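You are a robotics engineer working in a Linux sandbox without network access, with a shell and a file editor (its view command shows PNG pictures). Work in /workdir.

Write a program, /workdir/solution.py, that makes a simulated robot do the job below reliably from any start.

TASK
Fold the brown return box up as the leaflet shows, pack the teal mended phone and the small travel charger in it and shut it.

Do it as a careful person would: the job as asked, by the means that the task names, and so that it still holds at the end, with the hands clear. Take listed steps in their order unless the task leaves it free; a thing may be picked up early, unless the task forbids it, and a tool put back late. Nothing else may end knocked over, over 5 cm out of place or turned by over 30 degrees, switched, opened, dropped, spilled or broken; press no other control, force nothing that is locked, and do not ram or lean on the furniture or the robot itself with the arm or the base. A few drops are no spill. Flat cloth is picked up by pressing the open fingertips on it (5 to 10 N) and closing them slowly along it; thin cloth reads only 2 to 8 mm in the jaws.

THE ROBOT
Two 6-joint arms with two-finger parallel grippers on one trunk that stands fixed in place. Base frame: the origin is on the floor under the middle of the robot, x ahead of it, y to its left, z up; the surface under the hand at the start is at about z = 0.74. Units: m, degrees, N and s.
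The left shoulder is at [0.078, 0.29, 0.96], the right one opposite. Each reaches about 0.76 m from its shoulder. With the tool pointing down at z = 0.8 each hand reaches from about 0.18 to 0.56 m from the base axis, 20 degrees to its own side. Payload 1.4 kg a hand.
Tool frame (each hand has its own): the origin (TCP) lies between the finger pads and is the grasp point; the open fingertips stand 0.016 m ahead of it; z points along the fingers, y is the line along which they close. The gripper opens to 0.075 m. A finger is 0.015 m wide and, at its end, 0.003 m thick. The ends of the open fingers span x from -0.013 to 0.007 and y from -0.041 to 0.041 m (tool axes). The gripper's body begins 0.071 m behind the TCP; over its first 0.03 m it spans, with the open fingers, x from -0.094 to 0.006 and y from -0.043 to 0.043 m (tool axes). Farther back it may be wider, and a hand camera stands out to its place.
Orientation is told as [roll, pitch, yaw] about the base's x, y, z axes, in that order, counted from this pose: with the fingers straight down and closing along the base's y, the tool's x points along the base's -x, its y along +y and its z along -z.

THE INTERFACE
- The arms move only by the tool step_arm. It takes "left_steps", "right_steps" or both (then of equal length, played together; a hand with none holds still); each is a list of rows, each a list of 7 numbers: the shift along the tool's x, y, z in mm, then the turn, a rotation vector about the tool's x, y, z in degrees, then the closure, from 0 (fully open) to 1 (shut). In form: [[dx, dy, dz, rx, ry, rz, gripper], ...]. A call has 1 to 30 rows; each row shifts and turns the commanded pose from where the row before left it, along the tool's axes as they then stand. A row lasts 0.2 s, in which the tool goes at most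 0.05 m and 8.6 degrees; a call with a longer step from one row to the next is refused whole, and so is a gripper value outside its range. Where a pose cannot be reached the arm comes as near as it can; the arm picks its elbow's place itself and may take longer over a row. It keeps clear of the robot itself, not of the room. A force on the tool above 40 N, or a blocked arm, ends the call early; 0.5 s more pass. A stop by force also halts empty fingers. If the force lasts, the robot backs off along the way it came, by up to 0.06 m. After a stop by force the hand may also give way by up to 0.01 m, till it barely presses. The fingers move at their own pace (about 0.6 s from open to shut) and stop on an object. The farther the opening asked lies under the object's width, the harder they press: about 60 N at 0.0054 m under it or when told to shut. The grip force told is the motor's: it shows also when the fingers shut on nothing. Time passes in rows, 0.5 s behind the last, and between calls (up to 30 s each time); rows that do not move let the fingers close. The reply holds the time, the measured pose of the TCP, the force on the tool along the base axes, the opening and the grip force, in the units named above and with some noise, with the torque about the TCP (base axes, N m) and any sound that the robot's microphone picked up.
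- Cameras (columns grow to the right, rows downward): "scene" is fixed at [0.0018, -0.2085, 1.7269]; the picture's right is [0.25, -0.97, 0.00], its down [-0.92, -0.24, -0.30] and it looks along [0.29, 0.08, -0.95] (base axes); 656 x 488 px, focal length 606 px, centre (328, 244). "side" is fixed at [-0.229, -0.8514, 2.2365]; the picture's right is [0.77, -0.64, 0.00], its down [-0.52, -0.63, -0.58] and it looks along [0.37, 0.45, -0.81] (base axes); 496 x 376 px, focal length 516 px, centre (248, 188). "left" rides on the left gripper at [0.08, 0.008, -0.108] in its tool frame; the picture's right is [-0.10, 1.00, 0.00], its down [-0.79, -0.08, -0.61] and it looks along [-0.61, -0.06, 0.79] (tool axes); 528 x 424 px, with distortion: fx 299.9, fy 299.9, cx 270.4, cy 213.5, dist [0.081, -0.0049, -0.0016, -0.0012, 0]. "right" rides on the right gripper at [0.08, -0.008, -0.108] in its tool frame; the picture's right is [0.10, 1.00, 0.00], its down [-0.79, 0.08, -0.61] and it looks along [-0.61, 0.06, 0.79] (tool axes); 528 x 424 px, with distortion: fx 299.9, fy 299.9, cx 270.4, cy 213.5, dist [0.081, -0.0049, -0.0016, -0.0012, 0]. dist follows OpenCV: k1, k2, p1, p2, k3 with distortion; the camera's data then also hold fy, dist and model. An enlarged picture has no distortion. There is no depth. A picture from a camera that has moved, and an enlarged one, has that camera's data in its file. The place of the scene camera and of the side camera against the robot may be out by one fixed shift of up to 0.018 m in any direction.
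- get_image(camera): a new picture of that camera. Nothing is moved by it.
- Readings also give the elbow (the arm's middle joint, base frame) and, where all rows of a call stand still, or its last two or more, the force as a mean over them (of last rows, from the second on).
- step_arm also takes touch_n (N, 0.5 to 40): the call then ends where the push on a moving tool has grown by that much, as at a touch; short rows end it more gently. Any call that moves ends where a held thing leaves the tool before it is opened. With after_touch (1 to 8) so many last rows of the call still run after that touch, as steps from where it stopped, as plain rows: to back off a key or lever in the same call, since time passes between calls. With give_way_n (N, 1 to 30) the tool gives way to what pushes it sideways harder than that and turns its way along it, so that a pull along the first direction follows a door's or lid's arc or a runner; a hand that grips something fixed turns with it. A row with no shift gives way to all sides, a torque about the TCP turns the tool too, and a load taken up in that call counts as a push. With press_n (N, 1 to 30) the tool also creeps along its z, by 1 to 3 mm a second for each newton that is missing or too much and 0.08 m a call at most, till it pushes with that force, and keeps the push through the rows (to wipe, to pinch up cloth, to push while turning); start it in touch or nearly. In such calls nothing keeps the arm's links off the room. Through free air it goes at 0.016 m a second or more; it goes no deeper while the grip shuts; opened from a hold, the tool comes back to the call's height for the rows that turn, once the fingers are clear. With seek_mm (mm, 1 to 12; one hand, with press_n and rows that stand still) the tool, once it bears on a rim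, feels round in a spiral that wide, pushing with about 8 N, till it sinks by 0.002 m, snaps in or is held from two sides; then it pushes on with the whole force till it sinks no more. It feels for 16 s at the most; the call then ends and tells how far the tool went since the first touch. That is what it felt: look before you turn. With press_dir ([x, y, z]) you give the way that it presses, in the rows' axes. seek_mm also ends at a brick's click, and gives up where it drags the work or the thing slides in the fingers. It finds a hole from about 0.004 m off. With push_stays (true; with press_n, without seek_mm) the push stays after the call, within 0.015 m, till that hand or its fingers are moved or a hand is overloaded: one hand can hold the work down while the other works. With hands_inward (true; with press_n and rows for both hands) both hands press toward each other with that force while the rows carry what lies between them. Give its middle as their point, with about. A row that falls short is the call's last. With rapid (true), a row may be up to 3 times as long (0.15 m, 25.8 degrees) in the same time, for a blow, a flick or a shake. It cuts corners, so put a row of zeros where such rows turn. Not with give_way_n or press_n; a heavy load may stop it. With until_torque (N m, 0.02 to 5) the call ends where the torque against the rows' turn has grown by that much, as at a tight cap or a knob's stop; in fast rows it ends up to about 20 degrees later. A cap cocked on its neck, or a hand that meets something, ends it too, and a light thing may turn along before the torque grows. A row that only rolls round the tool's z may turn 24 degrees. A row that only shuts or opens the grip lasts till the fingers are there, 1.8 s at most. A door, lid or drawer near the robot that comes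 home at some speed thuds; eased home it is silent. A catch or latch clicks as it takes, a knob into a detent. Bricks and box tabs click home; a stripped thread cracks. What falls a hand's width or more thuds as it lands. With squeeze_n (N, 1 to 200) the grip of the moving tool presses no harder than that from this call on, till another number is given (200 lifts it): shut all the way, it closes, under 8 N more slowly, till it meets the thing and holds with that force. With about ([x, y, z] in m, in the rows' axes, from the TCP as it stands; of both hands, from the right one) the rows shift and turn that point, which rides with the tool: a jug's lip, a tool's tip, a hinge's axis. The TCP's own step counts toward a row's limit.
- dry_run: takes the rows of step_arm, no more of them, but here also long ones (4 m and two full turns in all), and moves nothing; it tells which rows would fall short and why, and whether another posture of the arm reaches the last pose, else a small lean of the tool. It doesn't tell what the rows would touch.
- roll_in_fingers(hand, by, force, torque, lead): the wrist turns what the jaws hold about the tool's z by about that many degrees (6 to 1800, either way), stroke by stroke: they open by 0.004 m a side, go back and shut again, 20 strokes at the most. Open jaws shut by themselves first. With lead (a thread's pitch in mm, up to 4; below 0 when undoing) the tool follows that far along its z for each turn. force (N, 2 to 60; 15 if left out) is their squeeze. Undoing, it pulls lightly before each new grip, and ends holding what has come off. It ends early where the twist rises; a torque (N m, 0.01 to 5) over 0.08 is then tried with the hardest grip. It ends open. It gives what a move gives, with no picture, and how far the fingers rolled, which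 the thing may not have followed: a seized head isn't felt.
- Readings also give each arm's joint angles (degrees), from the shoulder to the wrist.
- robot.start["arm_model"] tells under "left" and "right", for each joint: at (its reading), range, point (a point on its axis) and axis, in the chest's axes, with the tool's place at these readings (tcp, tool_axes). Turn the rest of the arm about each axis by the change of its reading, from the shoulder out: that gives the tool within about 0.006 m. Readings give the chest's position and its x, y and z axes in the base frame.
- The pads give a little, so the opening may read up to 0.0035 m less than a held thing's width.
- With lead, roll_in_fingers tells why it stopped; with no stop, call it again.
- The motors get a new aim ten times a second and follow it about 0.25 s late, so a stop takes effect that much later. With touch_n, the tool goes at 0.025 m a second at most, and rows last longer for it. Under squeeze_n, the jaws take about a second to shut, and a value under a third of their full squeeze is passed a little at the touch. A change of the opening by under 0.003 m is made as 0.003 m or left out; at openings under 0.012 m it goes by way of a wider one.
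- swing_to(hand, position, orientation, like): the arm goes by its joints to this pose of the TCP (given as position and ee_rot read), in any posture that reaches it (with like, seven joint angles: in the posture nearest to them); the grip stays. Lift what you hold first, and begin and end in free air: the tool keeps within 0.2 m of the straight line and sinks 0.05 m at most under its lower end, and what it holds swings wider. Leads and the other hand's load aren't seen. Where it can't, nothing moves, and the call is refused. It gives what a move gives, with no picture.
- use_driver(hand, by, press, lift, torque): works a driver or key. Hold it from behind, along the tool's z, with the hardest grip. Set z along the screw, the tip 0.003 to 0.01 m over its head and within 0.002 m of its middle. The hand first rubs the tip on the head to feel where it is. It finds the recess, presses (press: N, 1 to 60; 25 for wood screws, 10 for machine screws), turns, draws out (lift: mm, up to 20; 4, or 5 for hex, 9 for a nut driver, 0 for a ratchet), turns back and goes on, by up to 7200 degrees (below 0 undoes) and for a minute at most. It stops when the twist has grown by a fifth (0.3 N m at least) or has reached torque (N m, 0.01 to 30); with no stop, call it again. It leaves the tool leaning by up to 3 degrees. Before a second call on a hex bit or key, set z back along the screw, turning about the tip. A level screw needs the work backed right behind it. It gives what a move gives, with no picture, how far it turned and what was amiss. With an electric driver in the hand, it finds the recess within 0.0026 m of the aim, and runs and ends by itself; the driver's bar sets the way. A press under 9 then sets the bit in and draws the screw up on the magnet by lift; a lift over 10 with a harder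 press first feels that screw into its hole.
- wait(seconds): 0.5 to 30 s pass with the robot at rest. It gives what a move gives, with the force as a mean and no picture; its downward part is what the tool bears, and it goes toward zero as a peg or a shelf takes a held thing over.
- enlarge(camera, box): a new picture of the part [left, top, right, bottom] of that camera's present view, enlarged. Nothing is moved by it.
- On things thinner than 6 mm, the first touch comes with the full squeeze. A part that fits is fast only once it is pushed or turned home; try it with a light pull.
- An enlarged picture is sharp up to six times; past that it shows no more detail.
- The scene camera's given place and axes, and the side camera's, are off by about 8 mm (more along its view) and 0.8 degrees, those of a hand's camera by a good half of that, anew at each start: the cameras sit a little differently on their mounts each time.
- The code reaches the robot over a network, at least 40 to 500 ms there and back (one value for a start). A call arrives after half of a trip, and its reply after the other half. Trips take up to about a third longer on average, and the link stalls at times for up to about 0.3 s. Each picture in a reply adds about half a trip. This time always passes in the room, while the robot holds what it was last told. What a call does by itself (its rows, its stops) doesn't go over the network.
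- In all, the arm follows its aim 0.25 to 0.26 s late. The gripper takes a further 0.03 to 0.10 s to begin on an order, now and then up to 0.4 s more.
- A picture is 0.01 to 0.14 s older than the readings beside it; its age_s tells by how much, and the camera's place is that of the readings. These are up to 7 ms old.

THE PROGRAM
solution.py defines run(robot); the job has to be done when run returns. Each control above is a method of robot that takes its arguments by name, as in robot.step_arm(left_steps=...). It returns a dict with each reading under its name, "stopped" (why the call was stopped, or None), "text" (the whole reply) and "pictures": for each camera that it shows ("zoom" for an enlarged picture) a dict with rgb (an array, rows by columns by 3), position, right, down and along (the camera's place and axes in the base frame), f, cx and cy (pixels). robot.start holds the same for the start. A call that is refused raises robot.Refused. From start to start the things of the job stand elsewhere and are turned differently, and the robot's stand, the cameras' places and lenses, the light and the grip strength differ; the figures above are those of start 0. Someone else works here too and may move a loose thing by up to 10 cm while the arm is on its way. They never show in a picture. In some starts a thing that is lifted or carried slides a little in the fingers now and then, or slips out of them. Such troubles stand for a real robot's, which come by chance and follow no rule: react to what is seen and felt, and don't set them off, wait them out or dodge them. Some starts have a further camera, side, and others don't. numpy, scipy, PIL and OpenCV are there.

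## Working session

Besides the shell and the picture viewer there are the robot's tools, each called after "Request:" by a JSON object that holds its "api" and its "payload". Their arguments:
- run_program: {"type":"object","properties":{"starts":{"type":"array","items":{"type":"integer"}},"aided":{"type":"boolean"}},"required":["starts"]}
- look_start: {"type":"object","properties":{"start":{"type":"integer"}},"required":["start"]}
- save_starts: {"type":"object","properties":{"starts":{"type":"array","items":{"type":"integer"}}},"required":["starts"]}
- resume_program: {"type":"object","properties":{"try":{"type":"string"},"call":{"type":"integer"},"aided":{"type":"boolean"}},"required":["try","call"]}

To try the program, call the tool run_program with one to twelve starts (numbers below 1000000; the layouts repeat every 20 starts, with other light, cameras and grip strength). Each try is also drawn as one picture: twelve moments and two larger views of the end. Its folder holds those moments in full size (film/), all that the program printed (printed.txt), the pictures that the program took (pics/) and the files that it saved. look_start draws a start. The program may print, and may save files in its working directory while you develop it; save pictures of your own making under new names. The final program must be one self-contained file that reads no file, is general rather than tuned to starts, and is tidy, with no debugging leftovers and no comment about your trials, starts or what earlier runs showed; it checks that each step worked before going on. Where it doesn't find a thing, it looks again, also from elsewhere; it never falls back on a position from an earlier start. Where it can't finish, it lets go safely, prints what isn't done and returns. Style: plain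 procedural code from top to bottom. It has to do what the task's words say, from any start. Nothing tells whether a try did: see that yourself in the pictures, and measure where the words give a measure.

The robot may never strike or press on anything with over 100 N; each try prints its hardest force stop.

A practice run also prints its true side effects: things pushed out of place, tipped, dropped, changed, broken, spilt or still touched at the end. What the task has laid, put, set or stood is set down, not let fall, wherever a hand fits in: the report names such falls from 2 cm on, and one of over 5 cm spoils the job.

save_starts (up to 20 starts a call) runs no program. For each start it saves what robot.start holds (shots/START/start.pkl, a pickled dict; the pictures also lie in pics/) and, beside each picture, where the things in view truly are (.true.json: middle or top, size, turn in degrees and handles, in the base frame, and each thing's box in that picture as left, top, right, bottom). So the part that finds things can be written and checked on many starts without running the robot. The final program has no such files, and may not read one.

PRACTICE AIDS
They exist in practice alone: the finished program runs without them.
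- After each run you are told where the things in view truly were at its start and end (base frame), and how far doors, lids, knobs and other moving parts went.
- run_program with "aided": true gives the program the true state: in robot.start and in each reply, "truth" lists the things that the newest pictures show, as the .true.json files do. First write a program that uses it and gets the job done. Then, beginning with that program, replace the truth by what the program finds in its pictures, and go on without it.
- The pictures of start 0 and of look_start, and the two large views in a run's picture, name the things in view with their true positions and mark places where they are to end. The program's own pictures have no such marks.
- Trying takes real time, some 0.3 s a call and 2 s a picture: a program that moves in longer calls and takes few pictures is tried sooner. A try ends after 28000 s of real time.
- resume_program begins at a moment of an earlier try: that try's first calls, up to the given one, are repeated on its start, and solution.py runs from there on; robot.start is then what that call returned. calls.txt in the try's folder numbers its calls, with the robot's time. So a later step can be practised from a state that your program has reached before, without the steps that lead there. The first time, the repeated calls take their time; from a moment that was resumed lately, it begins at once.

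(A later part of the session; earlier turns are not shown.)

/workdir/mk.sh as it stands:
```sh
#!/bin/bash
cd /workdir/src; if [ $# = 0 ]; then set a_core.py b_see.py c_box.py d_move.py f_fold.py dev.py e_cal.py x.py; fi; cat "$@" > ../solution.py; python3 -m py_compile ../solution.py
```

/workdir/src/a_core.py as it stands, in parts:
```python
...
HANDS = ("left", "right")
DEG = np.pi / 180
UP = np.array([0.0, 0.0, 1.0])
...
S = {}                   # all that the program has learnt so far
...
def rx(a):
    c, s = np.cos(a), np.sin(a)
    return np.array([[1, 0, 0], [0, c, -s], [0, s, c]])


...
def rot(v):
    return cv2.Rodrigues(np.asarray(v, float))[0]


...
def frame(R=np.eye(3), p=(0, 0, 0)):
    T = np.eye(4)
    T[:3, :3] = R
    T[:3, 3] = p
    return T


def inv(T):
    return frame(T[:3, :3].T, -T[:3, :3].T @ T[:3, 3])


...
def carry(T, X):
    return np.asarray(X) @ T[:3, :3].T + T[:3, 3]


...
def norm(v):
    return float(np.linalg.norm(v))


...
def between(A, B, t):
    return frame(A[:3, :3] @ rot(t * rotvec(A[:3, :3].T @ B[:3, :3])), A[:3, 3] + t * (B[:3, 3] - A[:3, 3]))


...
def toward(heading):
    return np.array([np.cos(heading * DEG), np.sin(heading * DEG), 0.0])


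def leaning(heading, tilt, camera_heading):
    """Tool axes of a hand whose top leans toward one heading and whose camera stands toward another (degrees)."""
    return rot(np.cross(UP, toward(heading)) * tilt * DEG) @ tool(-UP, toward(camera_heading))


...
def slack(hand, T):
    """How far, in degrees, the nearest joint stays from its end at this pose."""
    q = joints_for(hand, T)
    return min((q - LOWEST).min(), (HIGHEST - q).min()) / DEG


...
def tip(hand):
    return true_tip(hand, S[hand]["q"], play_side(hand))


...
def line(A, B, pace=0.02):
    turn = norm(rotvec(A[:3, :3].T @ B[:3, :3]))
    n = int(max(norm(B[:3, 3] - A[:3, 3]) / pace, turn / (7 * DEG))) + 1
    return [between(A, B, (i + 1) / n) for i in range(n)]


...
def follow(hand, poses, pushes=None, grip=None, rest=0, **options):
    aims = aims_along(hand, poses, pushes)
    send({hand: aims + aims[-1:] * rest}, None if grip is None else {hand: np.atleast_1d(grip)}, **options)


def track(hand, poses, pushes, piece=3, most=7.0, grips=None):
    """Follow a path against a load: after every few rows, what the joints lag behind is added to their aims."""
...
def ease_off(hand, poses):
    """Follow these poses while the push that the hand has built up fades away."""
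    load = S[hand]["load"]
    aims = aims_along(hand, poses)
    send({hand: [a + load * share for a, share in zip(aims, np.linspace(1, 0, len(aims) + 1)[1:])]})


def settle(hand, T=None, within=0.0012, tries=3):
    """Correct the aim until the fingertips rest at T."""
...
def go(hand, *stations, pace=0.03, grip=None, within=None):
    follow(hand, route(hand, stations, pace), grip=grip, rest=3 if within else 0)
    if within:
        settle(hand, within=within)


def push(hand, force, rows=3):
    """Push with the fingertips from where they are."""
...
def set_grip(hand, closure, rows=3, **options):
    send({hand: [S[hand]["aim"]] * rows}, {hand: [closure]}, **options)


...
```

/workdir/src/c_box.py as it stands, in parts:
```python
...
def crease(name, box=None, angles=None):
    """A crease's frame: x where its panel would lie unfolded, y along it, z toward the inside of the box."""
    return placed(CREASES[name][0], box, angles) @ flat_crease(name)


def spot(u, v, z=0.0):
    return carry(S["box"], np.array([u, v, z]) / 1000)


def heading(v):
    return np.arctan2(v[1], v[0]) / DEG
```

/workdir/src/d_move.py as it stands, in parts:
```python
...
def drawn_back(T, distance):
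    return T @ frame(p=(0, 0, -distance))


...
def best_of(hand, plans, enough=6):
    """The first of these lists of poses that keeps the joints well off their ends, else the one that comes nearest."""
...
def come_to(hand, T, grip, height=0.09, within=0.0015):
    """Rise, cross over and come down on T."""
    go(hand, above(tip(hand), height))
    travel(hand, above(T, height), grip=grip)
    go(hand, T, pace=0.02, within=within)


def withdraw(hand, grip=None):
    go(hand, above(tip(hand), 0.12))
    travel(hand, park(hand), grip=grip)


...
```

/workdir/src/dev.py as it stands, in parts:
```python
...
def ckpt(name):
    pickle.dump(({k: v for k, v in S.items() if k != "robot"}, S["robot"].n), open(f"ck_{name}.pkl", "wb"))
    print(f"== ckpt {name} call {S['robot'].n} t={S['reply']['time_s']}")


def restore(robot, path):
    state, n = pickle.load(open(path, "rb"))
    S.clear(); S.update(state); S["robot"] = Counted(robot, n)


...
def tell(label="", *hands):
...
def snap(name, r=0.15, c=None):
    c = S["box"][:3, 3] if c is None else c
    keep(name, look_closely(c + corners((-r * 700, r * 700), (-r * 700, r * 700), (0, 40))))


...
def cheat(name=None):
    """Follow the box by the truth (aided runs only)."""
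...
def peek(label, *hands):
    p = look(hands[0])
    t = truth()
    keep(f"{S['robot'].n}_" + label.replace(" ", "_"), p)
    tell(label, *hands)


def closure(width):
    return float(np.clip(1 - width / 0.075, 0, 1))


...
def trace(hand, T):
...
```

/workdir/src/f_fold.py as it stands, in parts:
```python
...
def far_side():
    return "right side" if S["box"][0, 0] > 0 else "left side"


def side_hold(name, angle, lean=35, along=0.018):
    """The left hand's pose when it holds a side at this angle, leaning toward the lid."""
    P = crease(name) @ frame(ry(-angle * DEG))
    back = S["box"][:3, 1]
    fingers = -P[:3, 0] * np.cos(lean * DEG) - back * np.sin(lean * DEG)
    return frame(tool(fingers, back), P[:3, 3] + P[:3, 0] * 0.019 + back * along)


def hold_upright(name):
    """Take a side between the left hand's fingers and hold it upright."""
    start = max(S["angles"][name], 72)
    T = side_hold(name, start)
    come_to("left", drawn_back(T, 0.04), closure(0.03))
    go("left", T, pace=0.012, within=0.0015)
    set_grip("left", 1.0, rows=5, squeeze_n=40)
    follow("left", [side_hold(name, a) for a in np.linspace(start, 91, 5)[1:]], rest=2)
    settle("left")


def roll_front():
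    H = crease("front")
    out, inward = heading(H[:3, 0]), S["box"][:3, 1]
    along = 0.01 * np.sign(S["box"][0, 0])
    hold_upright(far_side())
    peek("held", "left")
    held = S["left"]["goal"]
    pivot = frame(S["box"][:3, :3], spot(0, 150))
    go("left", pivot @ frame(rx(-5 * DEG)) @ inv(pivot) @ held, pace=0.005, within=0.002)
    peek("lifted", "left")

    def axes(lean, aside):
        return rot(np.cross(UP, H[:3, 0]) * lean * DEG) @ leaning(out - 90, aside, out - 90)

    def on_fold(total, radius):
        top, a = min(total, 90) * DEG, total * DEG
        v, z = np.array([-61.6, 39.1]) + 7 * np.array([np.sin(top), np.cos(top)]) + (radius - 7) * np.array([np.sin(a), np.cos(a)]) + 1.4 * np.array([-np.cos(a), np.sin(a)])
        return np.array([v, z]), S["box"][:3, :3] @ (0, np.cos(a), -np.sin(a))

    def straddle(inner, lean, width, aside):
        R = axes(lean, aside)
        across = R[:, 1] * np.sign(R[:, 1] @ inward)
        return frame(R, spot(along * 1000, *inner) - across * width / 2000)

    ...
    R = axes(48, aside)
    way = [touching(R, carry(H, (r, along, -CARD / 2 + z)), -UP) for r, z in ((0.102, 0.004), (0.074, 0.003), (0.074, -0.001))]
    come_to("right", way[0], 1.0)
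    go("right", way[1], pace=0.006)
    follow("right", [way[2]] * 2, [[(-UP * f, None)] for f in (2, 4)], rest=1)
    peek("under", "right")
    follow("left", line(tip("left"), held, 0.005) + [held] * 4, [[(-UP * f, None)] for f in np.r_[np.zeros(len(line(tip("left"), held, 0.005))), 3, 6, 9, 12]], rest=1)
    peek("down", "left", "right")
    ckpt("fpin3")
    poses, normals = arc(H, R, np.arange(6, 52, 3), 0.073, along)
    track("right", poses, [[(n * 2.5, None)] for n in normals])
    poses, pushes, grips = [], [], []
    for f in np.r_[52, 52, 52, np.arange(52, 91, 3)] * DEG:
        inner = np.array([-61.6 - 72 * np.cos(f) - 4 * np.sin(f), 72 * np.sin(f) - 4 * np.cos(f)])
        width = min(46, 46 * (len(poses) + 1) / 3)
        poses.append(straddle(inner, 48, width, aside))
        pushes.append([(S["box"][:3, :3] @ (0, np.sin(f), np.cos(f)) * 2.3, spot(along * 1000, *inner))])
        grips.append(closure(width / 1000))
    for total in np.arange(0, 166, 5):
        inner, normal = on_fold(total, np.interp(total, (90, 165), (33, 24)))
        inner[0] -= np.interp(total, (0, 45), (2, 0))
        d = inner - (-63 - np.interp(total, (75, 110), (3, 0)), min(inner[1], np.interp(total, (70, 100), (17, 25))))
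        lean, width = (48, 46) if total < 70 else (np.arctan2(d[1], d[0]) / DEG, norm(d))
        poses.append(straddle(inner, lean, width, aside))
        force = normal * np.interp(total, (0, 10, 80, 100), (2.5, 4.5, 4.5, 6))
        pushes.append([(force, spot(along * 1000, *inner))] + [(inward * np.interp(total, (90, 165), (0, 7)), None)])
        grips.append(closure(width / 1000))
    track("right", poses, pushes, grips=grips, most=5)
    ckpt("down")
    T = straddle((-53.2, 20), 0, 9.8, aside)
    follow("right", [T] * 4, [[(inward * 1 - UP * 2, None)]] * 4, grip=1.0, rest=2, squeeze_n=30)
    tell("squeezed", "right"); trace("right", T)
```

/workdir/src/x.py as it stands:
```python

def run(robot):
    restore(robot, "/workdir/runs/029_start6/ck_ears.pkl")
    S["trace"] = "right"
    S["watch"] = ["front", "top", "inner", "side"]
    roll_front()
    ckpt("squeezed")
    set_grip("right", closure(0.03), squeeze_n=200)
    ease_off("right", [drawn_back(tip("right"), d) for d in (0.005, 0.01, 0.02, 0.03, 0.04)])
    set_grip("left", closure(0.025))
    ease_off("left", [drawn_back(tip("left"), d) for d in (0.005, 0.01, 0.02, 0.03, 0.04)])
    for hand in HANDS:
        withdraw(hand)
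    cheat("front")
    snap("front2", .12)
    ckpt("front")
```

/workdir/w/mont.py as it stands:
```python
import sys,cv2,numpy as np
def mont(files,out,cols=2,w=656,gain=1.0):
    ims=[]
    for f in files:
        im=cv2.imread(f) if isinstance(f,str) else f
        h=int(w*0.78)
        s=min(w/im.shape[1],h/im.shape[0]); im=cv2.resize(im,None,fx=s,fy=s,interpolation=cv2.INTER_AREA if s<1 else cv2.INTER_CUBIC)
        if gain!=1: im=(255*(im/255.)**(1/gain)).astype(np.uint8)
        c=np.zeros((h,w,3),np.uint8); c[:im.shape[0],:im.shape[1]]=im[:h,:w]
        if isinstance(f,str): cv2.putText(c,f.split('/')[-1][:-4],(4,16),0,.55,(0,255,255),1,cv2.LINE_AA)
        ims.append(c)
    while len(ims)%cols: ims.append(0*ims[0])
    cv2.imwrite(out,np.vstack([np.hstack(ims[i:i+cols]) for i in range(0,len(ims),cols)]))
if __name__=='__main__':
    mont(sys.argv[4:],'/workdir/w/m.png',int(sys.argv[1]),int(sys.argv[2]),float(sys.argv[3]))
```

View /workdir/w/m.png

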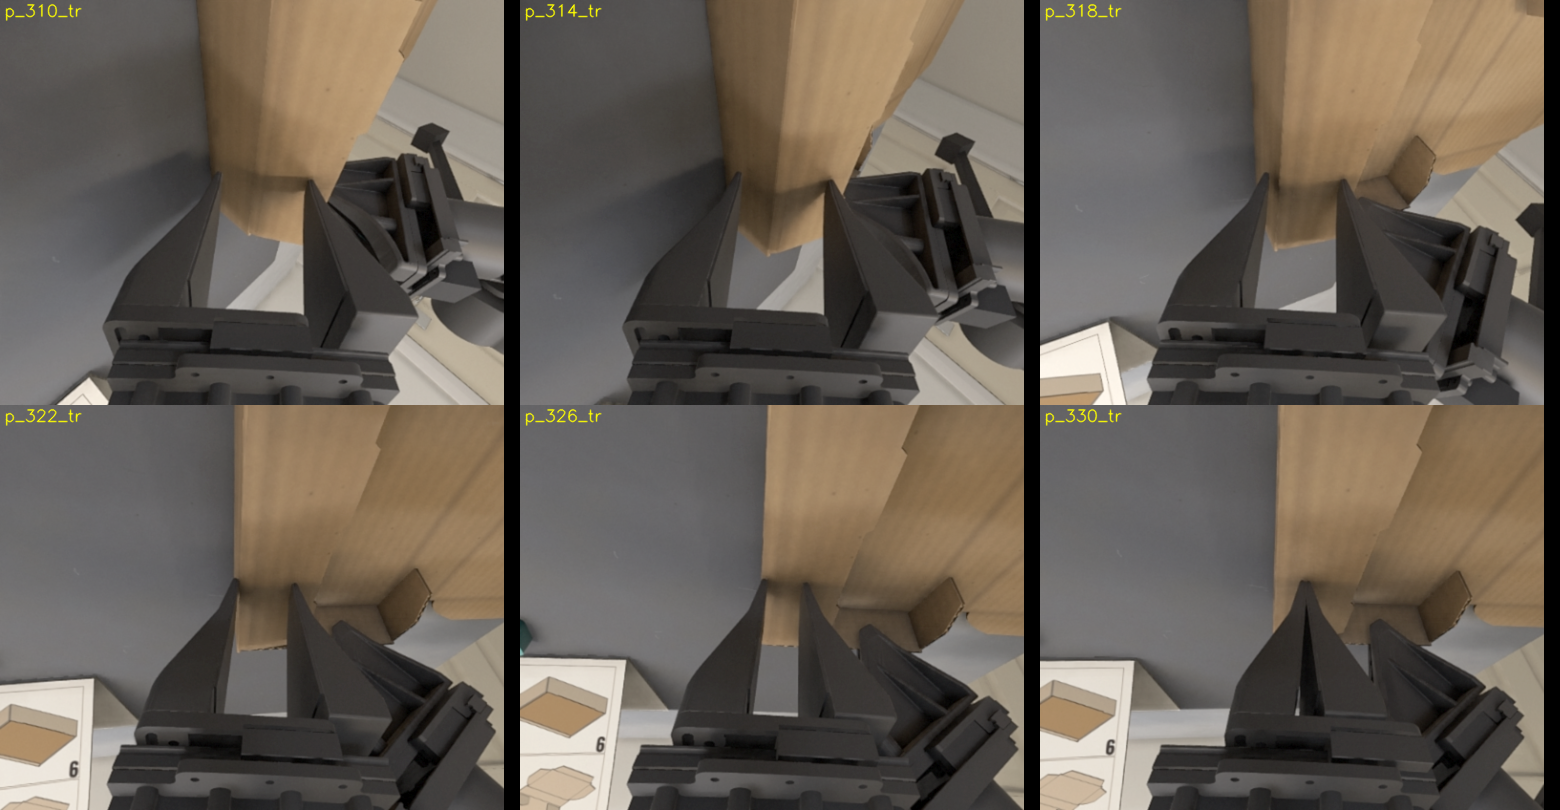

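```bash
cd /workdir && python3 - <<'E'
s=open('src/f_fold.py').read()
s=s.replace('''def roll_front():
''','''def let_go():
    """Take the load off the left hand, open it and draw it back."""
    ease_off("left", [tip("left")] * 3)
    set_grip("left", closure(0.026))
    go("left", drawn_back(tip("left"), 0.045), pace=0.012)


def roll_front():
''')
s=s.replace('''    hold_upright(far_side())
''','''    hold_upright("left side" if far_side() == "right side" else "right side")
    let_go()
    hold_upright(far_side())
''')
i=s.index('    for total in np.arange(0, 166, 5):')
s=s[:i]+'''    track("right", poses, pushes, grips=grips, most=5)
    ckpt("up")
    total, force = 0, 3.0
    for _ in range(40):
        goal = min(total + 12, 170)
        inner, normal = on_fold(goal, np.interp(goal, (95, 165), (35, 24)))
        d = inner - (-63 - np.interp(goal, (75, 110), (3, 0)), min(inner[1], np.interp(goal, (70, 100), (15, 23))))
        lean, width = (48, 49) if goal < 70 else (np.arctan2(d[1], d[0]) / DEG, norm(d))
        T = straddle(inner, lean, width, aside)
        pushes = [(normal * force, spot(along * 1000, *inner)), (inward * force * np.interp(goal, (100, 165), (0, 1.1)), None)]
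        poses = [between(tip("right"), T, t) for t in (0.5, 1)]
        follow("right", poses, [pushes] * 2, grip=closure(width / 1000))
        now = tip("right")
        v, z = carry(inv(S["box"]), now[:3, 3] + now[:3, 1] * np.sign(now[:3, 1] @ inward) * S["right"]["width"] / 2)[1:] * 1000
        reached = np.arctan2(v + 61.6, z - 39.1) / DEG if z > 40 else np.arctan2(v + 54.6, z - 39.1) / DEG
        print(f"goal {goal:.0f} reached {reached:.0f} I {v:.0f} {z:.0f} f {force:.1f}", end=""); trace("right", T)
        force = np.clip(force + np.clip((goal - reached - 3) * 0.2, -4, 2), 1, 20)
        total = reached
        if total > 158:
            break
    ckpt("down")
    T = straddle((-53.2, 20), 0, 9.8, aside)
    follow("right", [T] * 4, [[(inward * 1 - UP * 2, None)]] * 4, grip=1.0, rest=2, squeeze_n=30)
    tell("squeezed", "right"); trace("right", T)
'''
open('src/f_fold.py','w').write(s)
open('src/x.py','w').write('''

def run(robot):
    restore(robot, "/workdir/runs/029_start6/ck_ears.pkl")
    S["trace"] = "right"
    S["watch"] = ["front", "top", "inner", "side"]
    roll_front()
    ckpt("squeezed")
    ease_off("right", [tip("right")] * 2)
    set_grip("right", closure(0.03), squeeze_n=200)
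    go("right", drawn_back(tip("right"), 0.04), pace=0.01)
    let_go()
    for hand in HANDS:
        withdraw(hand)
    cheat("front")
    snap("front2", .12)
    ckpt("front")
''')
s=open('src/f_fold.py').read()
s=s.replace('''    ckpt("fpin3")
''','''    ckpt("fpin3")
    watch, S["trace"] = S["trace"], None
''').replace('''    ckpt("up")
''','''    ckpt("up")
    S["trace"] = watch
''')
open('src/f_fold.py','w').write(s)
E
./mk.sh
```

```text
(no output)
```

Request:
{"api": "resume_program", "payload": {"try": "029_start6", "call": 251, "aided": true}}

```text
start 6: the program crashed; ended at 394 s after 3 calls; force stops 0; side effects: none; picture: runs/033_start6/film.png
truly, at the start (base frame, m): brown return box middle [0.405, 0.143, 0.747], turned -92.0 degrees; teal mended phone middle [0.484, -0.181, 0.754], turned -107.0 degrees; brown return box inside top [0.407, 0.143, 0.749], turned -92.0 degrees; small travel charger middle [0.29, -0.237, 0.757], turned 96.0 degrees; brown return box left front ear middle [0.327, 0.247, 0.747], turned to -0.0 degrees (shut 90.0, open 0.0); brown return box left side middle [0.409, 0.244, 0.747], turned to -0.0 degrees (shut 90.0, open 0.0); brown return box inner wall middle [0.278, 0.148, 0.747], turned to 0.0 degrees (shut 90.0, open 0.0); brown return box left back ear middle [0.489, 0.241, 0.747], turned to 0.0 degrees (shut 90.0, open 0.0); brown return box wall top middle [0.301, 0.147, 0.747], turned to 0.0 degrees (shut 90.0, open 0.0); brown return box front wall middle [0.324, 0.146, 0.747], turned to -0.0 degrees (shut 90.0, open 0.0)
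truly, at the end (base frame, m): brown return box middle [0.344, 0.143, 0.748], turned 2.0 degrees; teal mended phone middle [0.484, -0.181, 0.754], turned -107.0 degrees; brown return box inside top [0.344, 0.145, 0.749], turned 2.0 degrees; small travel charger middle [0.29, -0.237, 0.757], turned 96.0 degrees; brown return box left back ear middle [0.268, 0.214, 0.772], turned to 50.3 degrees (shut 90.0, open 0.0); brown return box left side middle [0.254, 0.141, 0.766], turned to 66.0 degrees (shut 90.0, open 0.0); brown return box left front ear middle [0.278, 0.08, 0.775], turned to 83.5 degrees (shut 90.0, open 0.0); brown return box back wall middle [0.341, 0.225, 0.747], turned to -0.8 degrees (shut 90.0, open 0.0); brown return box left lid wing middle [0.248, 0.3, 0.746], turned to 1.3 degrees (shut 90.0, open 0.0); brown return box lid middle [0.339, 0.301, 0.746], turned to -0.7 degrees (shut 90.0, open 0.0); brown return box right back ear middle [0.412, 0.208, 0.775], turned to 79.0 degrees (shut 90.0, open 0.0); brown return box front wall middle [0.346, 0.062, 0.748], turned to -0.0 degrees (shut 90.0, open 0.0); brown return box wall top middle [0.347, 0.039, 0.748], turned to -0.1 degrees (shut 90.0, open 0.0); brown return box right side middle [0.434, 0.146, 0.765], turned to 63.6 degrees (shut 90.0, open 0.0); brown return box right front ear middle [0.414, 0.083, 0.776], turned to 79.5 degrees (shut 90.0, open 0.0); brown return box inner wall middle [0.348, 0.017, 0.748], turned to 0.1 degrees (shut 90.0, open 0.0)
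truly, parts that move: brown return box left front ear turns from 90 (shut) to 0 (open) degrees: -0 at the start, -0 to 83.5 on the way, 83.5 at the end; brown return box left side turns from 90 (shut) to 0 (open) degrees: -0 at the start, -0 to 66 on the way, 66 at the end; brown return box inner wall turns from 90 (shut) to 0 (open) degrees: 0 at the start, 0 to 0.1 on the way, 0.1 at the end; brown return box left back ear turns from 90 (shut) to 0 (open) degrees: 0 at the start, 0 to 50.3 on the way, 50.3 at the end; brown return box wall top turns from 90 (shut) to 0 (open) degrees: 0 at the start, -0.1 to 0 on the way, -0.1 at the end; brown return box front wall turns from 90 (shut) to 0 (open) degrees: -0 at the start, -0 to -0 on the way, -0 at the end; brown return box lid flap turns from 90 (shut) to 0 (open) degrees: -0 at the start, -0 to -0 on the way, -0 at the end; brown return box left lid wing turns from 90 (shut) to 0 (open) degrees: 1.3 at the start, 1.3 to 1.3 on the way, 1.3 at the end
Traceback (most recent call last):
  File "solution.py", line 1250, in run
    roll_front()
    ~~~~~~~~~~^^
  File "solution.py", line 1035, in roll_front
    hold_upright("left side" if far_side() == "right side" else "right side")
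    ~~~~~~~~~~~~^^^^^^^^^^^^^^^^^^^^^^^^^^^^^^^^^^^^^^^^^^^^^^^^^^^^^^^^^^^^^
  File "solution.py", line 1017, in hold_upright
    come_to("left", drawn_back(T, 0.04), closure(0.03))
    ~~~~~~~^^^^^^^^^^^^^^^^^^^^^^^^^^^^^^^^^^^^^^^^^^^^
  File "solution.py", line 773, in come_to
    go(hand, T, pace=0.02, within=within)
    ~~^^^^^^^^^^^^^^^^^^^^^^^^^^^^^^^^^^^
  File "solution.py", line 305, in go
    settle(hand, within=within)
    ~~~~~~^^^^^^^^^^^^^^^^^^^^^
  File "solution.py", line 292, in settle
    raise GiveUp(f"something is in the way of the {hand} hand")
<run_path>.GiveUp: something is in the way of the left hand
```

```bash
cd /workdir && python3 - <<'E'
s=open('src/f_fold.py').read()
i=s.index('def hold_upright'); j=s.index('def let_go')
s=s[:i]+'''def hold_upright(name, leans):
    """Take a side between the left hand's fingers and hold it upright."""
    angles = np.linspace(max(S["angles"][name], 74), 91, 5)
    poses = best_of("left", ([drawn_back(side_hold(name, angles[0], lean), 0.04)] + [side_hold(name, a, lean) for a in angles] for lean in leans))
    come_to("left", poses[0], closure(0.03))
    go("left", poses[1], pace=0.012, within=0.0015)
    set_grip("left", 1.0, rows=5, squeeze_n=40)
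    follow("left", poses[2:], rest=2)
    settle("left")


'''+s[j:]
s=s.replace('''else "right side")
    let_go()
    hold_upright(far_side())''','''else "right side", (10, 0, -10))
    let_go()
    hold_upright(far_side(), (35, 30))''')
open('src/f_fold.py','w').write(s)
E
./mk.sh
```

```text
(no output)
```

Request:
{"api": "resume_program", "payload": {"try": "029_start6", "call": 251, "aided": true}}

```text
start 6: the program ran to its end; ended at 537 s after 155 calls; force stops 0; side effects: none; picture: runs/034_start6/film.png
truly, at the start (base frame, m): brown return box middle [0.405, 0.143, 0.747], turned -92.0 degrees; teal mended phone middle [0.484, -0.181, 0.754], turned -107.0 degrees; brown return box inside top [0.407, 0.143, 0.749], turned -92.0 degrees; small travel charger middle [0.29, -0.237, 0.757], turned 96.0 degrees; brown return box left front ear middle [0.327, 0.247, 0.747], turned to -0.0 degrees (shut 90.0, open 0.0); brown return box left side middle [0.409, 0.244, 0.747], turned to -0.0 degrees (shut 90.0, open 0.0); brown return box inner wall middle [0.278, 0.148, 0.747], turned to 0.0 degrees (shut 90.0, open 0.0); brown return box left back ear middle [0.489, 0.241, 0.747], turned to 0.0 degrees (shut 90.0, open 0.0); brown return box wall top middle [0.301, 0.147, 0.747], turned to 0.0 degrees (shut 90.0, open 0.0); brown return box front wall middle [0.324, 0.146, 0.747], turned to -0.0 degrees (shut 90.0, open 0.0)
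truly, at the end (base frame, m): brown return box middle [0.349, 0.141, 0.747], turned 3.0 degrees; teal mended phone middle [0.484, -0.181, 0.754], turned -107.0 degrees; brown return box inside top [0.349, 0.143, 0.749], turned 3.0 degrees; small travel charger middle [0.29, -0.237, 0.757], turned 96.0 degrees; brown return box lid flap middle [0.337, 0.369, 0.747], turned to -0.0 degrees (shut 90.0, open 0.0); brown return box left lid wing middle [0.249, 0.296, 0.747], turned to 1.3 degrees (shut 90.0, open 0.0); brown return box lid middle [0.341, 0.298, 0.747], turned to -0.2 degrees (shut 90.0, open 0.0); brown return box left back ear middle [0.273, 0.209, 0.772], turned to 50.5 degrees (shut 90.0, open 0.0); brown return box right lid wing middle [0.432, 0.305, 0.747], turned to 0.1 degrees (shut 90.0, open 0.0); brown return box back wall middle [0.345, 0.222, 0.747], turned to -0.1 degrees (shut 90.0, open 0.0); brown return box right back ear middle [0.414, 0.207, 0.774], turned to 78.8 degrees (shut 90.0, open 0.0); brown return box left side middle [0.261, 0.136, 0.766], turned to 70.2 degrees (shut 90.0, open 0.0); brown return box left front ear middle [0.287, 0.077, 0.774], turned to 83.5 degrees (shut 90.0, open 0.0); brown return box right side middle [0.438, 0.146, 0.766], turned to 67.4 degrees (shut 90.0, open 0.0)
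truly, parts that move: brown return box left front ear turns from 90 (shut) to 0 (open) degrees: -0 at the start, -0 to 127.9 on the way, 83.5 at the end; brown return box left side turns from 90 (shut) to 0 (open) degrees: -0 at the start, -0 to 92.1 on the way, 70.2 at the end; brown return box inner wall turns from 90 (shut) to 0 (open) degrees: 0 at the start, 0 to 13.9 on the way, 1.4 at the end; brown return box left back ear turns from 90 (shut) to 0 (open) degrees: 0 at the start, 0 to 50.5 on the way, 50.5 at the end; brown return box wall top turns from 90 (shut) to 0 (open) degrees: 0 at the start, -0.1 to 88.4 on the way, 51.7 at the end; brown return box front wall turns from 90 (shut) to 0 (open) degrees: -0 at the start, -0 to 91.8 on the way, 52.7 at the end; brown return box lid flap turns from 90 (shut) to 0 (open) degrees: -0 at the start, -0 to -0 on the way, -0 at the end; brown return box left lid wing turns from 90 (shut) to 0 (open) degrees: 1.3 at the start, 1.3 to 1.3 on the way, 1.3 at the end
Rside 91, Rfront ear 90, Lfront ear 121, Lside 92
goal 133 reached 113 I -42 34 f 19.9   [  9.4 -55.9  32.8] [-0.6 -5.6  8.8] F [-1.2 -1.1 19.5] top 86, inner 13, front 90, Rside 91, Rfront ear 90, Lfront ear 120, Lside 92
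goal 125 reached 122 I -44 33 f 20.0   [  8.2 -58.4  31.2] [-1.8 -9.6  6.2] F [ 2.2  2.4 18.2] top 86, inner 12, front 90, Rside 91, Rfront ear 90, Lfront ear 120, Lside 92
goal 134 reached 113 I -43 34 f 19.9   [  9.4 -56.3  33.2] [-0.6 -5.8  9.2] F [-1.2 -1.5 19.3] top 87, inner 12, front 90, Rside 91, Rfront ear 90, Lfront ear 119, Lside 92
goal 125 reached 124 I -45 33 f 20.0   [  8.4 -58.7  31.3] [-1.6 -9.8  6.4] F [ 0.7  3.2 17.6] top 87, inner 12, front 90, Rside 91, Rfront ear 90, Lfront ear 119, Lside 92
goal 136 reached 112 I -43 34 f 19.7   [  9.8 -56.2  33.5] [-0.2 -5.4  9.7] F [-1.  -3.2 19.7] top 87, inner 12, front 90, Rside 91, Rfront ear 90, Lfront ear 118, Lside 92
goal 124 reached 120 I -45 33 f 20.0   [  8.9 -59.9  31.8] [ -1.1 -11.1   6.8] F [ 0.3  2.  18.1] top 88, inner 11, front 90, Rside 91, Rfront ear 90, Lfront ear 118, Lside 92
goal 132 reached 115 I -43 34 f 20.0   [  9.4 -57.   32.9] [-0.6 -6.9  8.8] F [-1.5 -1.8 18.9] top 88, inner 11, front 90, Rside 91, Rfront ear 90, Lfront ear 117, Lside 92
goal 127 reached 117 I -44 34 f 20.0   [  9.1 -58.   32.7] [-0.9 -8.7  8. ] F [ 1.3  0.9 18.5] top 88, inner 11, front 90, Rside 91, Rfront ear 90, Lfront ear 117, Lside 92
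goal 129 reached 115 I -43 34 f 20.0   [  8.5 -56.4  32.6] [-1.5 -6.9  8.1] F [-0.8 -2.2 21.1] top 88, inner 11, front 90, Rside 91, Rfront ear 90, Lfront ear 116, Lside 92
goal 127 reached 131 I -46 32 f 20.0   [  8.2 -59.5  30.5] [ -1.8 -10.3   5.8] F [-0.1  0.  24.3] top 88, inner 11, front 90, Rside 91, Rfront ear 90, Lfront ear 116, Lside 92
goal 143 reached 111 I -43 35 f 18.5   [ 10.5 -56.   34.6] [ 0.5 -3.9 11.3] F [-1.8 -2.7 15.9] top 88, inner 12, front 90, Rside 91, Rfront ear 90, Lfront ear 115, Lside 92
== ckpt down call 392 t=514.6
squeezed rtip [ 12.6 -56.1  39.6] w 0.0 F [-0.5 -2.  11.6] box [0.35, 0.14, 0.747] 2.0 tilt 0 | top 87, inner 1, Rside 91, front 91, Rback ear 79, Rfront ear 90, Lfront ear 110, Lside 88, Lback ear 50 
   [ 12.6 -56.1  39.6] [ 2.6  2.  19.6] F [-0.6 -2.  11.6] top 87, Rside 91, front 91, Rfront ear 90, Lfront ear 110, Lside 88
== ckpt squeezed call 394 t=516.9
front box [0.349, 0.141, 0.747] 3.0 tilt 0 | Lwing 1, Lback ear 50, Rback ear 79, Lside 70, Lfront ear 84, Rside 67 
== ckpt front call 406 t=536.8
```

```bash
cd /workdir && head -n 26 runs/034_start6/printed.txt | cut -c1-190; python3 w/mont.py 3 520 1.3 $(ls runs/034_start6/p_*_tr.png | sed -n '7p;10p;13p;16p;20p;30p')
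```

```text
held ltip [79.5 17.8 21.4] w 2.1 F [-3.1  0.9 12.6] box [0.342, 0.136, 0.747] 2.0 tilt 0 | Rside 90, Rback ear 79, Rfront ear 79, lid -1, Lback ear 50, Lside 70, Lfront ear 83 
lifted ltip [80.5 19.8 31.1] w 2.0 F [-2.5 -0.5  1. ] box [0.344, 0.137, 0.756] 2.0 tilt 5 | Rside 89, Rback ear 79, Rfront ear 79, back 2, lid 1, Lback ear 50, Lside 70, Lfront ear 83 
aside 15
under rtip [   9.7 -138.4   -2.1] w 0.0 F [-1.1 -3.3  6.2] box [0.347, 0.141, 0.754] 2.0 tilt 4 | Rside 90, Rback ear 79, Rfront ear 79, Lfront ear 83, Lback ear 50, Lside 70 
down ltip [84.  22.6 20.4] w 2.1 F [-2.4  4.9 20.2] rtip [  10.  -137.9   -2.5] w 0.0 F [-1.8 -4.6  7.7] box [0.348, 0.141, 0.747] 2.0 tilt 0 | inner 3, Rside 91, Rback ear 79, top 4, front 
== ckpt fpin3 call 300 t=447.9
== ckpt up call 312 t=462.4
goal 12 reached 11 I -55 76 f 3.0   [  7.9 -70.9  57.3] [-2.1  1.1  1.9] F [-1.5 -4.3  1.1] inner 9, top 11, Rside 91, front 91, Rfront ear 90, Lfront ear 93, Lside 70
goal 23 reached 17 I -52 71 f 2.7   [  6.3 -68.5  52.5] [-3.7 -2.6 -1.2] F [-1.8 -4.1  3.6] inner 12, top 14, Rside 91, front 91, Lfront ear 94, Rfront ear 93, Lside 70
goal 29 reached 26 I -47 68 f 3.2   [  6.7 -63.7  50.1] [-3.3 -1.4 -2.1] F [-2.1 -4.9  2.4] top 21, inner 13, Rside 91, front 91, Lfront ear 96, Rfront ear 99, Lside 70
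goal 38 reached 34 I -44 66 f 3.2   [  6.6 -60.2  47.8] [-3.4 -2.7 -1.5] F [-1.1 -4.8  3.8] top 27, inner 13, Rside 91, front 92, Lfront ear 98, Rfront ear 106, Lside 70
goal 46 reached 43 I -40 62 f 3.5   [  6.6 -56.2  44.3] [-3.4 -2.3 -2. ] F [-2.4 -4.9  3.8] top 34, inner 13, Rside 91, front 92, Lfront ear 102, Rfront ear 107, Lside 70
goal 55 reached 53 I -36 58 f 3.4   [  6.6 -52.6  40. ] [-3.4 -2.5 -2. ] F [-1.9 -4.3  4. ] top 44, inner 13, front 92, Rside 91, Rfront ear 107, Lfront ear 106, Lside 71
goal 65 reached 60 I -34 55 f 3.1   [  6.6 -50.4  36.8] [-3.4 -3.6  0.1] F [-2.6 -4.7  5.6] top 50, inner 13, front 92, Rside 91, Rfront ear 108, Lfront ear 109, Lside 72
goal 72 reached 71 I -31 50 f 3.6   [  7.6 -49.5  31.7] [-2.4 -2.1 -1.7] F [-2.  -3.   4.2] top 59, inner 13, front 92, Rside 91, Rfront ear 108, Lfront ear 115, Lside 75
goal 83 reached 79 I -30 45 f 3.2   [  8.9 -48.6  31.8] [-1.1 -2.5  0.2] F [-2.  -4.5  6.5] top 65, inner 14, front 92, Rside 91, Rfront ear 113, Lfront ear 120, Lside 79
goal 91 reached 82 I -30 43 f 3.3   [  8.8 -48.9  33.9] [-1.2 -3.4  3.6] F [-2.3 -4.3  6.8] top 68, inner 13, front 92, Rside 91, Rfront ear 112, Lfront ear 121, Lside 80
goal 94 reached 84 I -30 43 f 4.6   [  8.9 -49.8  33.9] [-1.1 -4.3  3.9] F [-1.8 -3.6  7.7] top 70, inner 13, front 92, Rside 91, Rfront ear 111, Lfront ear 122, Lside 81
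goal 96 reached 88 I -30 40 f 6.1   [  9.3 -48.7  32.3] [-0.7 -3.3  2.6] F [-1.4 -2.5  7.7] top 75, inner 13, front 92, Rside 91, Rfront ear 108, Lfront ear 125, Lside 85
goal 100 reached 98 I -31 36 f 7.0   [  9.2 -49.5  29.3] [-0.8 -3.8 -0. ] F [-2.1 -2.5  9.8] top 82, inner 12, front 91, Rside 91, Rfront ear 102, Lfront ear 128, Lside 91
goal 110 reached 100 I -33 35 f 6.8   [  9.4 -50.3  30.9] [-0.6 -3.8  3.6] F [-1.5 -3.   9. ] top 84, inner 13, front 91, Rside 91, Rfront ear 99, Lfront ear 128, Lside 92
goal 112 reached 101 I -34 35 f 8.1   [  9.5 -50.9  31. ] [-0.5 -4.1  4.1] F [-1.3 -2.3 12.3] top 84, inner 12, front 91, Rside 91, Rfront ear 93, Lfront ear 127, Lside 92
goal 113 reached 102 I -35 35 f 9.7   [  9.4 -51.3  31.3] [-0.6 -4.3  4.6] F [-2.  -1.7 11.1] top 84, inner 12, front 91, Rside 91, Rfront ear 90, Lfront ear 127, Lside 92
goal 114 reached 103 I -35 35 f 11.4   [  9.  -51.4  31.1] [-1.  -4.3  4.5] F [-1.6 -2.  15.5] top 85, inner 12, front 91, Rside 91, Rfront ear 90, Lfront ear 127, Lside 92
goal 115 reached 104 I -36 34 f 13.0   [  9.  -52.5  31.1] [-1.  -5.3  4.7] F [-0.7 -2.7 17.4] top 85, inner 12, front 91, Rside 91, Rfront ear 90, Lfront ear 126, Lside 92
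goal 116 reached 106 I -37 34 f 14.6   [  8.9 -53.2  30.8] [-1.1 -5.8  4.6] F [ 0.5 -1.4 19.9] top 85, inner 12, front 91, Rside 91, Rfront ear 90, Lfront ear 126, Lside 92
```

View /workdir/w/m.png

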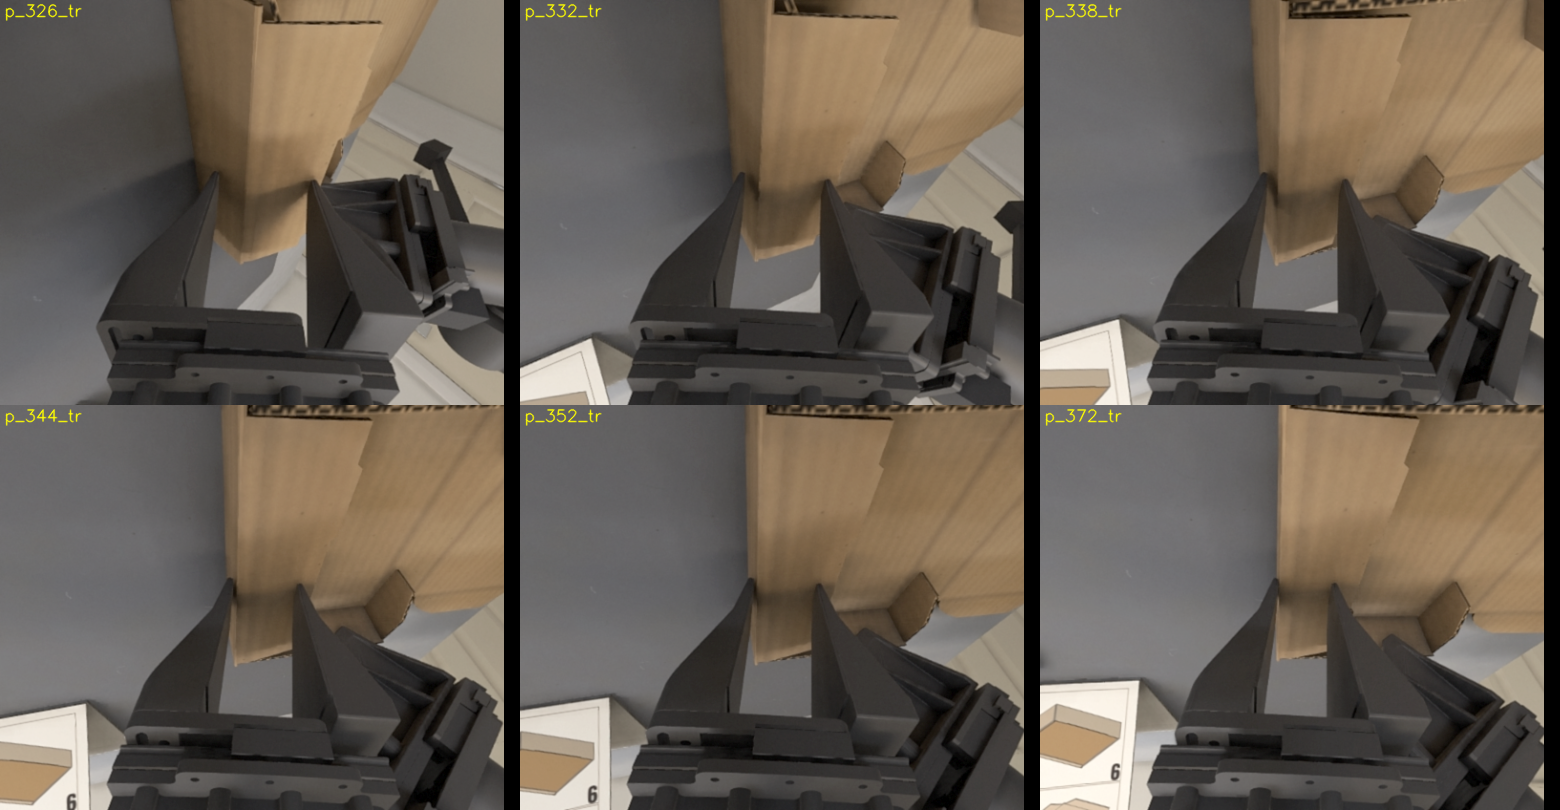

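```bash
cd /workdir && python3 - <<'E'
s=open('src/f_fold.py').read()
i=s.index('def roll_front')
s=s[:i]+'''def on_inner_wall(front, top, inner, radius):
    """A point (v, z in mm) of the inner wall at these crease angles, and the normal of the wall's inner face."""
    angles = np.cumsum([front, top, inner]) * DEG
    point = np.array([-61.6, 0]) + np.array([39.1, 7, radius]) @ np.c_[-np.cos(angles), np.sin(angles)]
    return point, np.array([np.sin(angles[2]), np.cos(angles[2])])


def at_front(point, lean, offset=0.0):
    """The right hand's pose, leaning outward, with the spot between its fingertips offset (mm) from this point."""
    out = heading(-S["box"][:3, 1])
    R = rot(np.cross(UP, toward(out)) * lean * DEG) @ leaning(out - 90, S["aside"], out - 90)
    across = S["box"][:3, :3] @ (0, np.cos(lean * DEG), np.sin(lean * DEG))
    return frame(R, spot(10 * np.sign(S["box"][0, 0]), *point) + across * offset / 1000)


def in_section(vector):
    return S["box"][:3, :3] @ (0, *vector)


def lift_by_side(pitch):
    """With the left hand on a side, tilt the box so that its front (pitch below 0) or its lid comes off the board."""
    pivot = frame(S["box"][:3, :3], spot(0, -150 * np.sign(pitch)))
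    go("left", pivot @ frame(rx(pitch * DEG)) @ inv(pivot) @ S["held"], pace=0.005, within=0.002)


def bear_down(force=12):
    way = line(tip("left"), S["held"], 0.005)
    follow("left", way + way[-1:] * 4, [[(-UP * f, None)] for f in np.r_[np.zeros(len(way)), np.arange(1, 5) * force / 4]], rest=1)


def crease_inner_wall():
    """Lift the front wall by the inner wall, held between the right hand's fingers, and bend their crease."""
    S["aside"] = 0
    while S["aside"] < 30 and slack("right", at_front((-53, 20), 0)) < 18:
        S["aside"] += 7.5
    lift_by_side(-5)
    low = 2 + 5 * np.sin(S["aside"] * DEG)
    come_to("right", at_front((-172, low + 3), 52, 25), closure(0.05))
    go("right", at_front((-134, low + 1), 52, 25), pace=0.006)
    peek("under", "right")
    bear_down()
    point, normal = on_inner_wall(38, 0, 0, 17)
    way = line(tip("right"), at_front(point, 52), 0.005)
    follow("right", way, [[(in_section(normal) * 2, None)]] * len(way))
    peek("open", "right")
    set_grip("right", 1.0, rows=5, squeeze_n=200)
    peek("pinched", "right")
    states = np.linspace((38, 0, 0), (10, 12, 68), 15)
    poses = [at_front(on_inner_wall(*state, 17)[0], 90 - sum(state)) for state in states]
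    track("right", poses, [[(-UP * f, None)] for f in np.interp(np.arange(15), (0, 4), (0, 3.5))], most=4)
    ease_off("right", poses[-2:6:-1])
    set_grip("right", closure(0.046))
    go("right", drawn_back(tip("right"), 0.035), pace=0.012)
    peek("creased", "right")


def roll_front():
    """Push the front wall up against the side's edge, and roll the inner wall over the ears between the open fingers."""
    states = np.vstack([np.linspace((5, 0, 32), (25, 10, 48), 6), np.linspace((25, 10, 48), (91, 10, 48), 19)[1:],
                        np.linspace((91, 10, 48), (91, 18, 68), 7)[1:], np.linspace((91, 18, 68), (91, 85, 68), 15)[1:]])
    poses, pushes, grips = [], [], []
    for state in states:
        turn = sum(state) - 90
        point, normal = on_inner_wall(*state, np.interp(turn, (90, 150), (27, 21)))
        point = point - normal * 1.4
        gap = point - (np.interp(turn, (60, 100), (-67, -63)), min(point[1], np.interp(turn, (70, 110), (25, 23))))
        lean, width = (np.arctan2(gap[1], gap[0]) / DEG, norm(gap)) if state[0] > 90 else (48, 46)
        poses.append(at_front(point, lean, -width / 2))
        force = np.interp(turn, (-50, -10, 58, 85), (0, 3, 3, 5.5))
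        pushes.append([(in_section(normal) * force, poses[-1][:3, 3] + in_section(gap) / 2000), (in_section((np.interp(turn, (85, 150), (0, 6)), 0)), None)])
        grips.append(closure(width / 1000))
    go("right", drawn_back(poses[0], 0.02), poses[0], pace=0.012, within=0.002)
    track("right", poses, pushes, grips=grips, most=4)
    ckpt("down")
    T = at_front((-58.1, 22), 0)
    follow("right", [T] * 4, [[(in_section((1, -2)), None)]] * 4, grip=1.0, rest=2, squeeze_n=30)
    tell("squeezed", "right"); trace("right", T)
    push("right", -UP * 15)
    trace("right", T)
'''
s=s.replace('''    follow("left", poses[2:], rest=2)
    settle("left")
''','''    follow("left", poses[2:], rest=2)
    settle("left")
    S["held"] = poses[-1]
''')
open('src/f_fold.py','w').write(s)
open('src/x.py','w').write('''

def run(robot):
    restore(robot, "/workdir/runs/029_start6/ck_ears.pkl")
    S["trace"] = "right"
    S["watch"] = ["front", "top", "inner", "side"]
    hold_upright(far_side(), (35, 30))
    crease_inner_wall()
    ckpt("creased")
    roll_front()
    ckpt("squeezed")
    ease_off("right", [tip("right")] * 2)
    set_grip("right", closure(0.03), squeeze_n=200)
    go("right", drawn_back(tip("right"), 0.04), pace=0.01)
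    let_go()
    for hand in HANDS:
        withdraw(hand)
    cheat("front")
    snap("front2", .12)
    ckpt("front")
''')
E
./mk.sh
```

```text
(no output)
```

Request:
{"api": "resume_program", "payload": {"try": "029_start6", "call": 251, "aided": true}}

```text
start 6: the program crashed; ended at 442 s after 44 calls; force stops 1, the hardest at 40 N; side effects: return box inner is still touched; return box right side is still touched; parcel work board is still touched; picture: runs/035_start6/film.png
truly, at the start (base frame, m): brown return box middle [0.405, 0.143, 0.747], turned -92.0 degrees; teal mended phone middle [0.484, -0.181, 0.754], turned -107.0 degrees; brown return box inside top [0.407, 0.143, 0.749], turned -92.0 degrees; small travel charger middle [0.29, -0.237, 0.757], turned 96.0 degrees; brown return box left front ear middle [0.327, 0.247, 0.747], turned to -0.0 degrees (shut 90.0, open 0.0); brown return box left side middle [0.409, 0.244, 0.747], turned to -0.0 degrees (shut 90.0, open 0.0); brown return box inner wall middle [0.278, 0.148, 0.747], turned to 0.0 degrees (shut 90.0, open 0.0); brown return box left back ear middle [0.489, 0.241, 0.747], turned to 0.0 degrees (shut 90.0, open 0.0); brown return box wall top middle [0.301, 0.147, 0.747], turned to 0.0 degrees (shut 90.0, open 0.0); brown return box front wall middle [0.324, 0.146, 0.747], turned to -0.0 degrees (shut 90.0, open 0.0)
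truly, at the end (base frame, m): brown return box middle [0.346, 0.143, 0.747], turned 2.0 degrees; teal mended phone middle [0.484, -0.181, 0.754], turned -107.0 degrees; brown return box inside top [0.346, 0.144, 0.749], turned 2.0 degrees; small travel charger middle [0.29, -0.237, 0.757], turned 96.0 degrees; brown return box right side middle [0.427, 0.145, 0.767], turned to 89.9 degrees (shut 90.0, open 0.0); brown return box inner wall middle [0.35, 0.024, 0.773], turned to 33.0 degrees (shut 90.0, open 0.0); brown return box right back ear middle [0.403, 0.207, 0.767], turned to 78.9 degrees (shut 90.0, open 0.0); brown return box wall top middle [0.35, 0.04, 0.758], turned to 1.4 degrees (shut 90.0, open 0.0); brown return box front wall middle [0.349, 0.062, 0.752], turned to 14.1 degrees (shut 90.0, open 0.0); brown return box right front ear middle [0.406, 0.082, 0.767], turned to 79.5 degrees (shut 90.0, open 0.0); brown return box back wall middle [0.343, 0.224, 0.747], turned to -0.0 degrees (shut 90.0, open 0.0); brown return box left front ear middle [0.281, 0.079, 0.775], turned to 83.4 degrees (shut 90.0, open 0.0); brown return box right lid wing middle [0.432, 0.306, 0.748], turned to 0.1 degrees (shut 90.0, open 0.0); brown return box lid middle [0.341, 0.3, 0.748], turned to 0.2 degrees (shut 90.0, open 0.0); brown return box left back ear middle [0.27, 0.212, 0.772], turned to 50.3 degrees (shut 90.0, open 0.0); black work board middle [0.486, -0.124, 0.743], turned -88.0 degrees
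truly, parts that move: brown return box left front ear turns from 90 (shut) to 0 (open) degrees: -0 at the start, -0 to 83.5 on the way, 83.4 at the end; brown return box left side turns from 90 (shut) to 0 (open) degrees: -0 at the start, -0 to 66 on the way, 66 at the end; brown return box inner wall turns from 90 (shut) to 0 (open) degrees: 0 at the start, 0 to 67.5 on the way, 33 at the end; brown return box left back ear turns from 90 (shut) to 0 (open) degrees: 0 at the start, 0 to 50.3 on the way, 50.3 at the end; brown return box wall top turns from 90 (shut) to 0 (open) degrees: 0 at the start, -0.1 to 14.8 on the way, 1.4 at the end; brown return box front wall turns from 90 (shut) to 0 (open) degrees: -0 at the start, -0 to 32.4 on the way, 14.1 at the end; brown return box lid flap turns from 90 (shut) to 0 (open) degrees: -0 at the start, -0 to -0 on the way, -0 at the end; brown return box left lid wing turns from 90 (shut) to 0 (open) degrees: 1.3 at the start, 1.3 to 1.3 on the way, 1.3 at the end
80, Lfront ear 83, Lside 66, Lback ear 50 
pinched rtip [   8.8 -115.5   36.2] w 2.1 F [ 1.3 -3.9  0.3] box [0.345, 0.144, 0.748] 1.0 tilt 1 | inner 2, Rside 90, top 5, Rback ear 79, front 32, Rfront ear 85, Lfront ear 83, Lback ear 50, Lside 66 
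   [   8.3 -116.    34. ] [-1.7 -4.4 -4.1] F [-0.2 -2.4  0.9] inner 10, Rside 90, top 10, front 27, Rfront ear 83, Lfront ear 83, Lside 66
   [   9.4 -114.7   34.1] [-0.6 -3.3 -2.2] F [-3.2 -2.2  3.3] inner 21, Rside 90, top 15, front 22, Rfront ear 82, Lfront ear 83, Lside 66
   [   9.4 -112.6   33.1] [-0.6 -2.2 -0.7] F [-3.4 -2.8  3.1] inner 35, Rside 90, top 15, front 19, Rfront ear 81, Lfront ear 83, Lside 66
   [   9.8 -109.7   30.9] [-0.2 -0.9  0.5] F [-0.5 -4.1  4. ] inner 50, Rside 90, top 14, front 14, Rfront ear 80, Lfront ear 83, Lside 66
   [   9.7 -107.3   27.4] [-0.3 -0.8  1. ] F [-2.5 -4.3  3.4] inner 68, Rside 90, top 13, front 9, Rfront ear 80, Lfront ear 83, Lside 66
creased rtip [   2.7 -129.    60. ] w 45.5 F [ 0.3  1.8 -1.4] box [0.346, 0.143, 0.747] 2.0 tilt 0 | Rside 90, Rback ear 79, inner 33, top 1, front 14, Rfront ear 80, Lfront ear 83, Lback ear 50, Lside 66 
== ckpt creased call 294 t=439.7
Traceback (most recent call last):
  File "solution.py", line 1261, in run
    roll_front()
    ~~~~~~~~~~^^
  File "solution.py", line 1103, in roll_front
    go("right", drawn_back(poses[0], 0.02), poses[0], pace=0.012, within=0.002)
    ~~^^^^^^^^^^^^^^^^^^^^^^^^^^^^^^^^^^^^^^^^^^^^^^^^^^^^^^^^^^^^^^^^^^^^^^^^^
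  File "solution.py", line 303, in go
    follow(hand, route(hand, stations, pace), grip=grip, rest=3 if within else 0)
    ~~~~~~^^^^^^^^^^^^^^^^^^^^^^^^^^^^^^^^^^^^^^^^^^^^^^^^^^^^^^^^^^^^^^^^^^^^^^^
  File "solution.py", line 260, in follow
    send({hand: aims + aims[-1:] * rest}, None if grip is None else {hand: np.atleast_1d(grip)}, **options)
    ~~~~^^^^^^^^^^^^^^^^^^^^^^^^^^^^^^^^^^^^^^^^^^^^^^^^^^^^^^^^^^^^^^^^^^^^^^^^^^^^^^^^^^^^^^^^^^^^^^^^^^^
  File "solution.py", line 226, in send
    raise GiveUp(str((reply["stopped"], {k: v for k, v in reply.items() if "out of reach" in k})))
<run_path>.GiveUp: ('stopped in row 9 (right hand): the force on the tool passed its limit at 40 N (the readings are from after the stop); the commanded pose is now the measured one', {})
```

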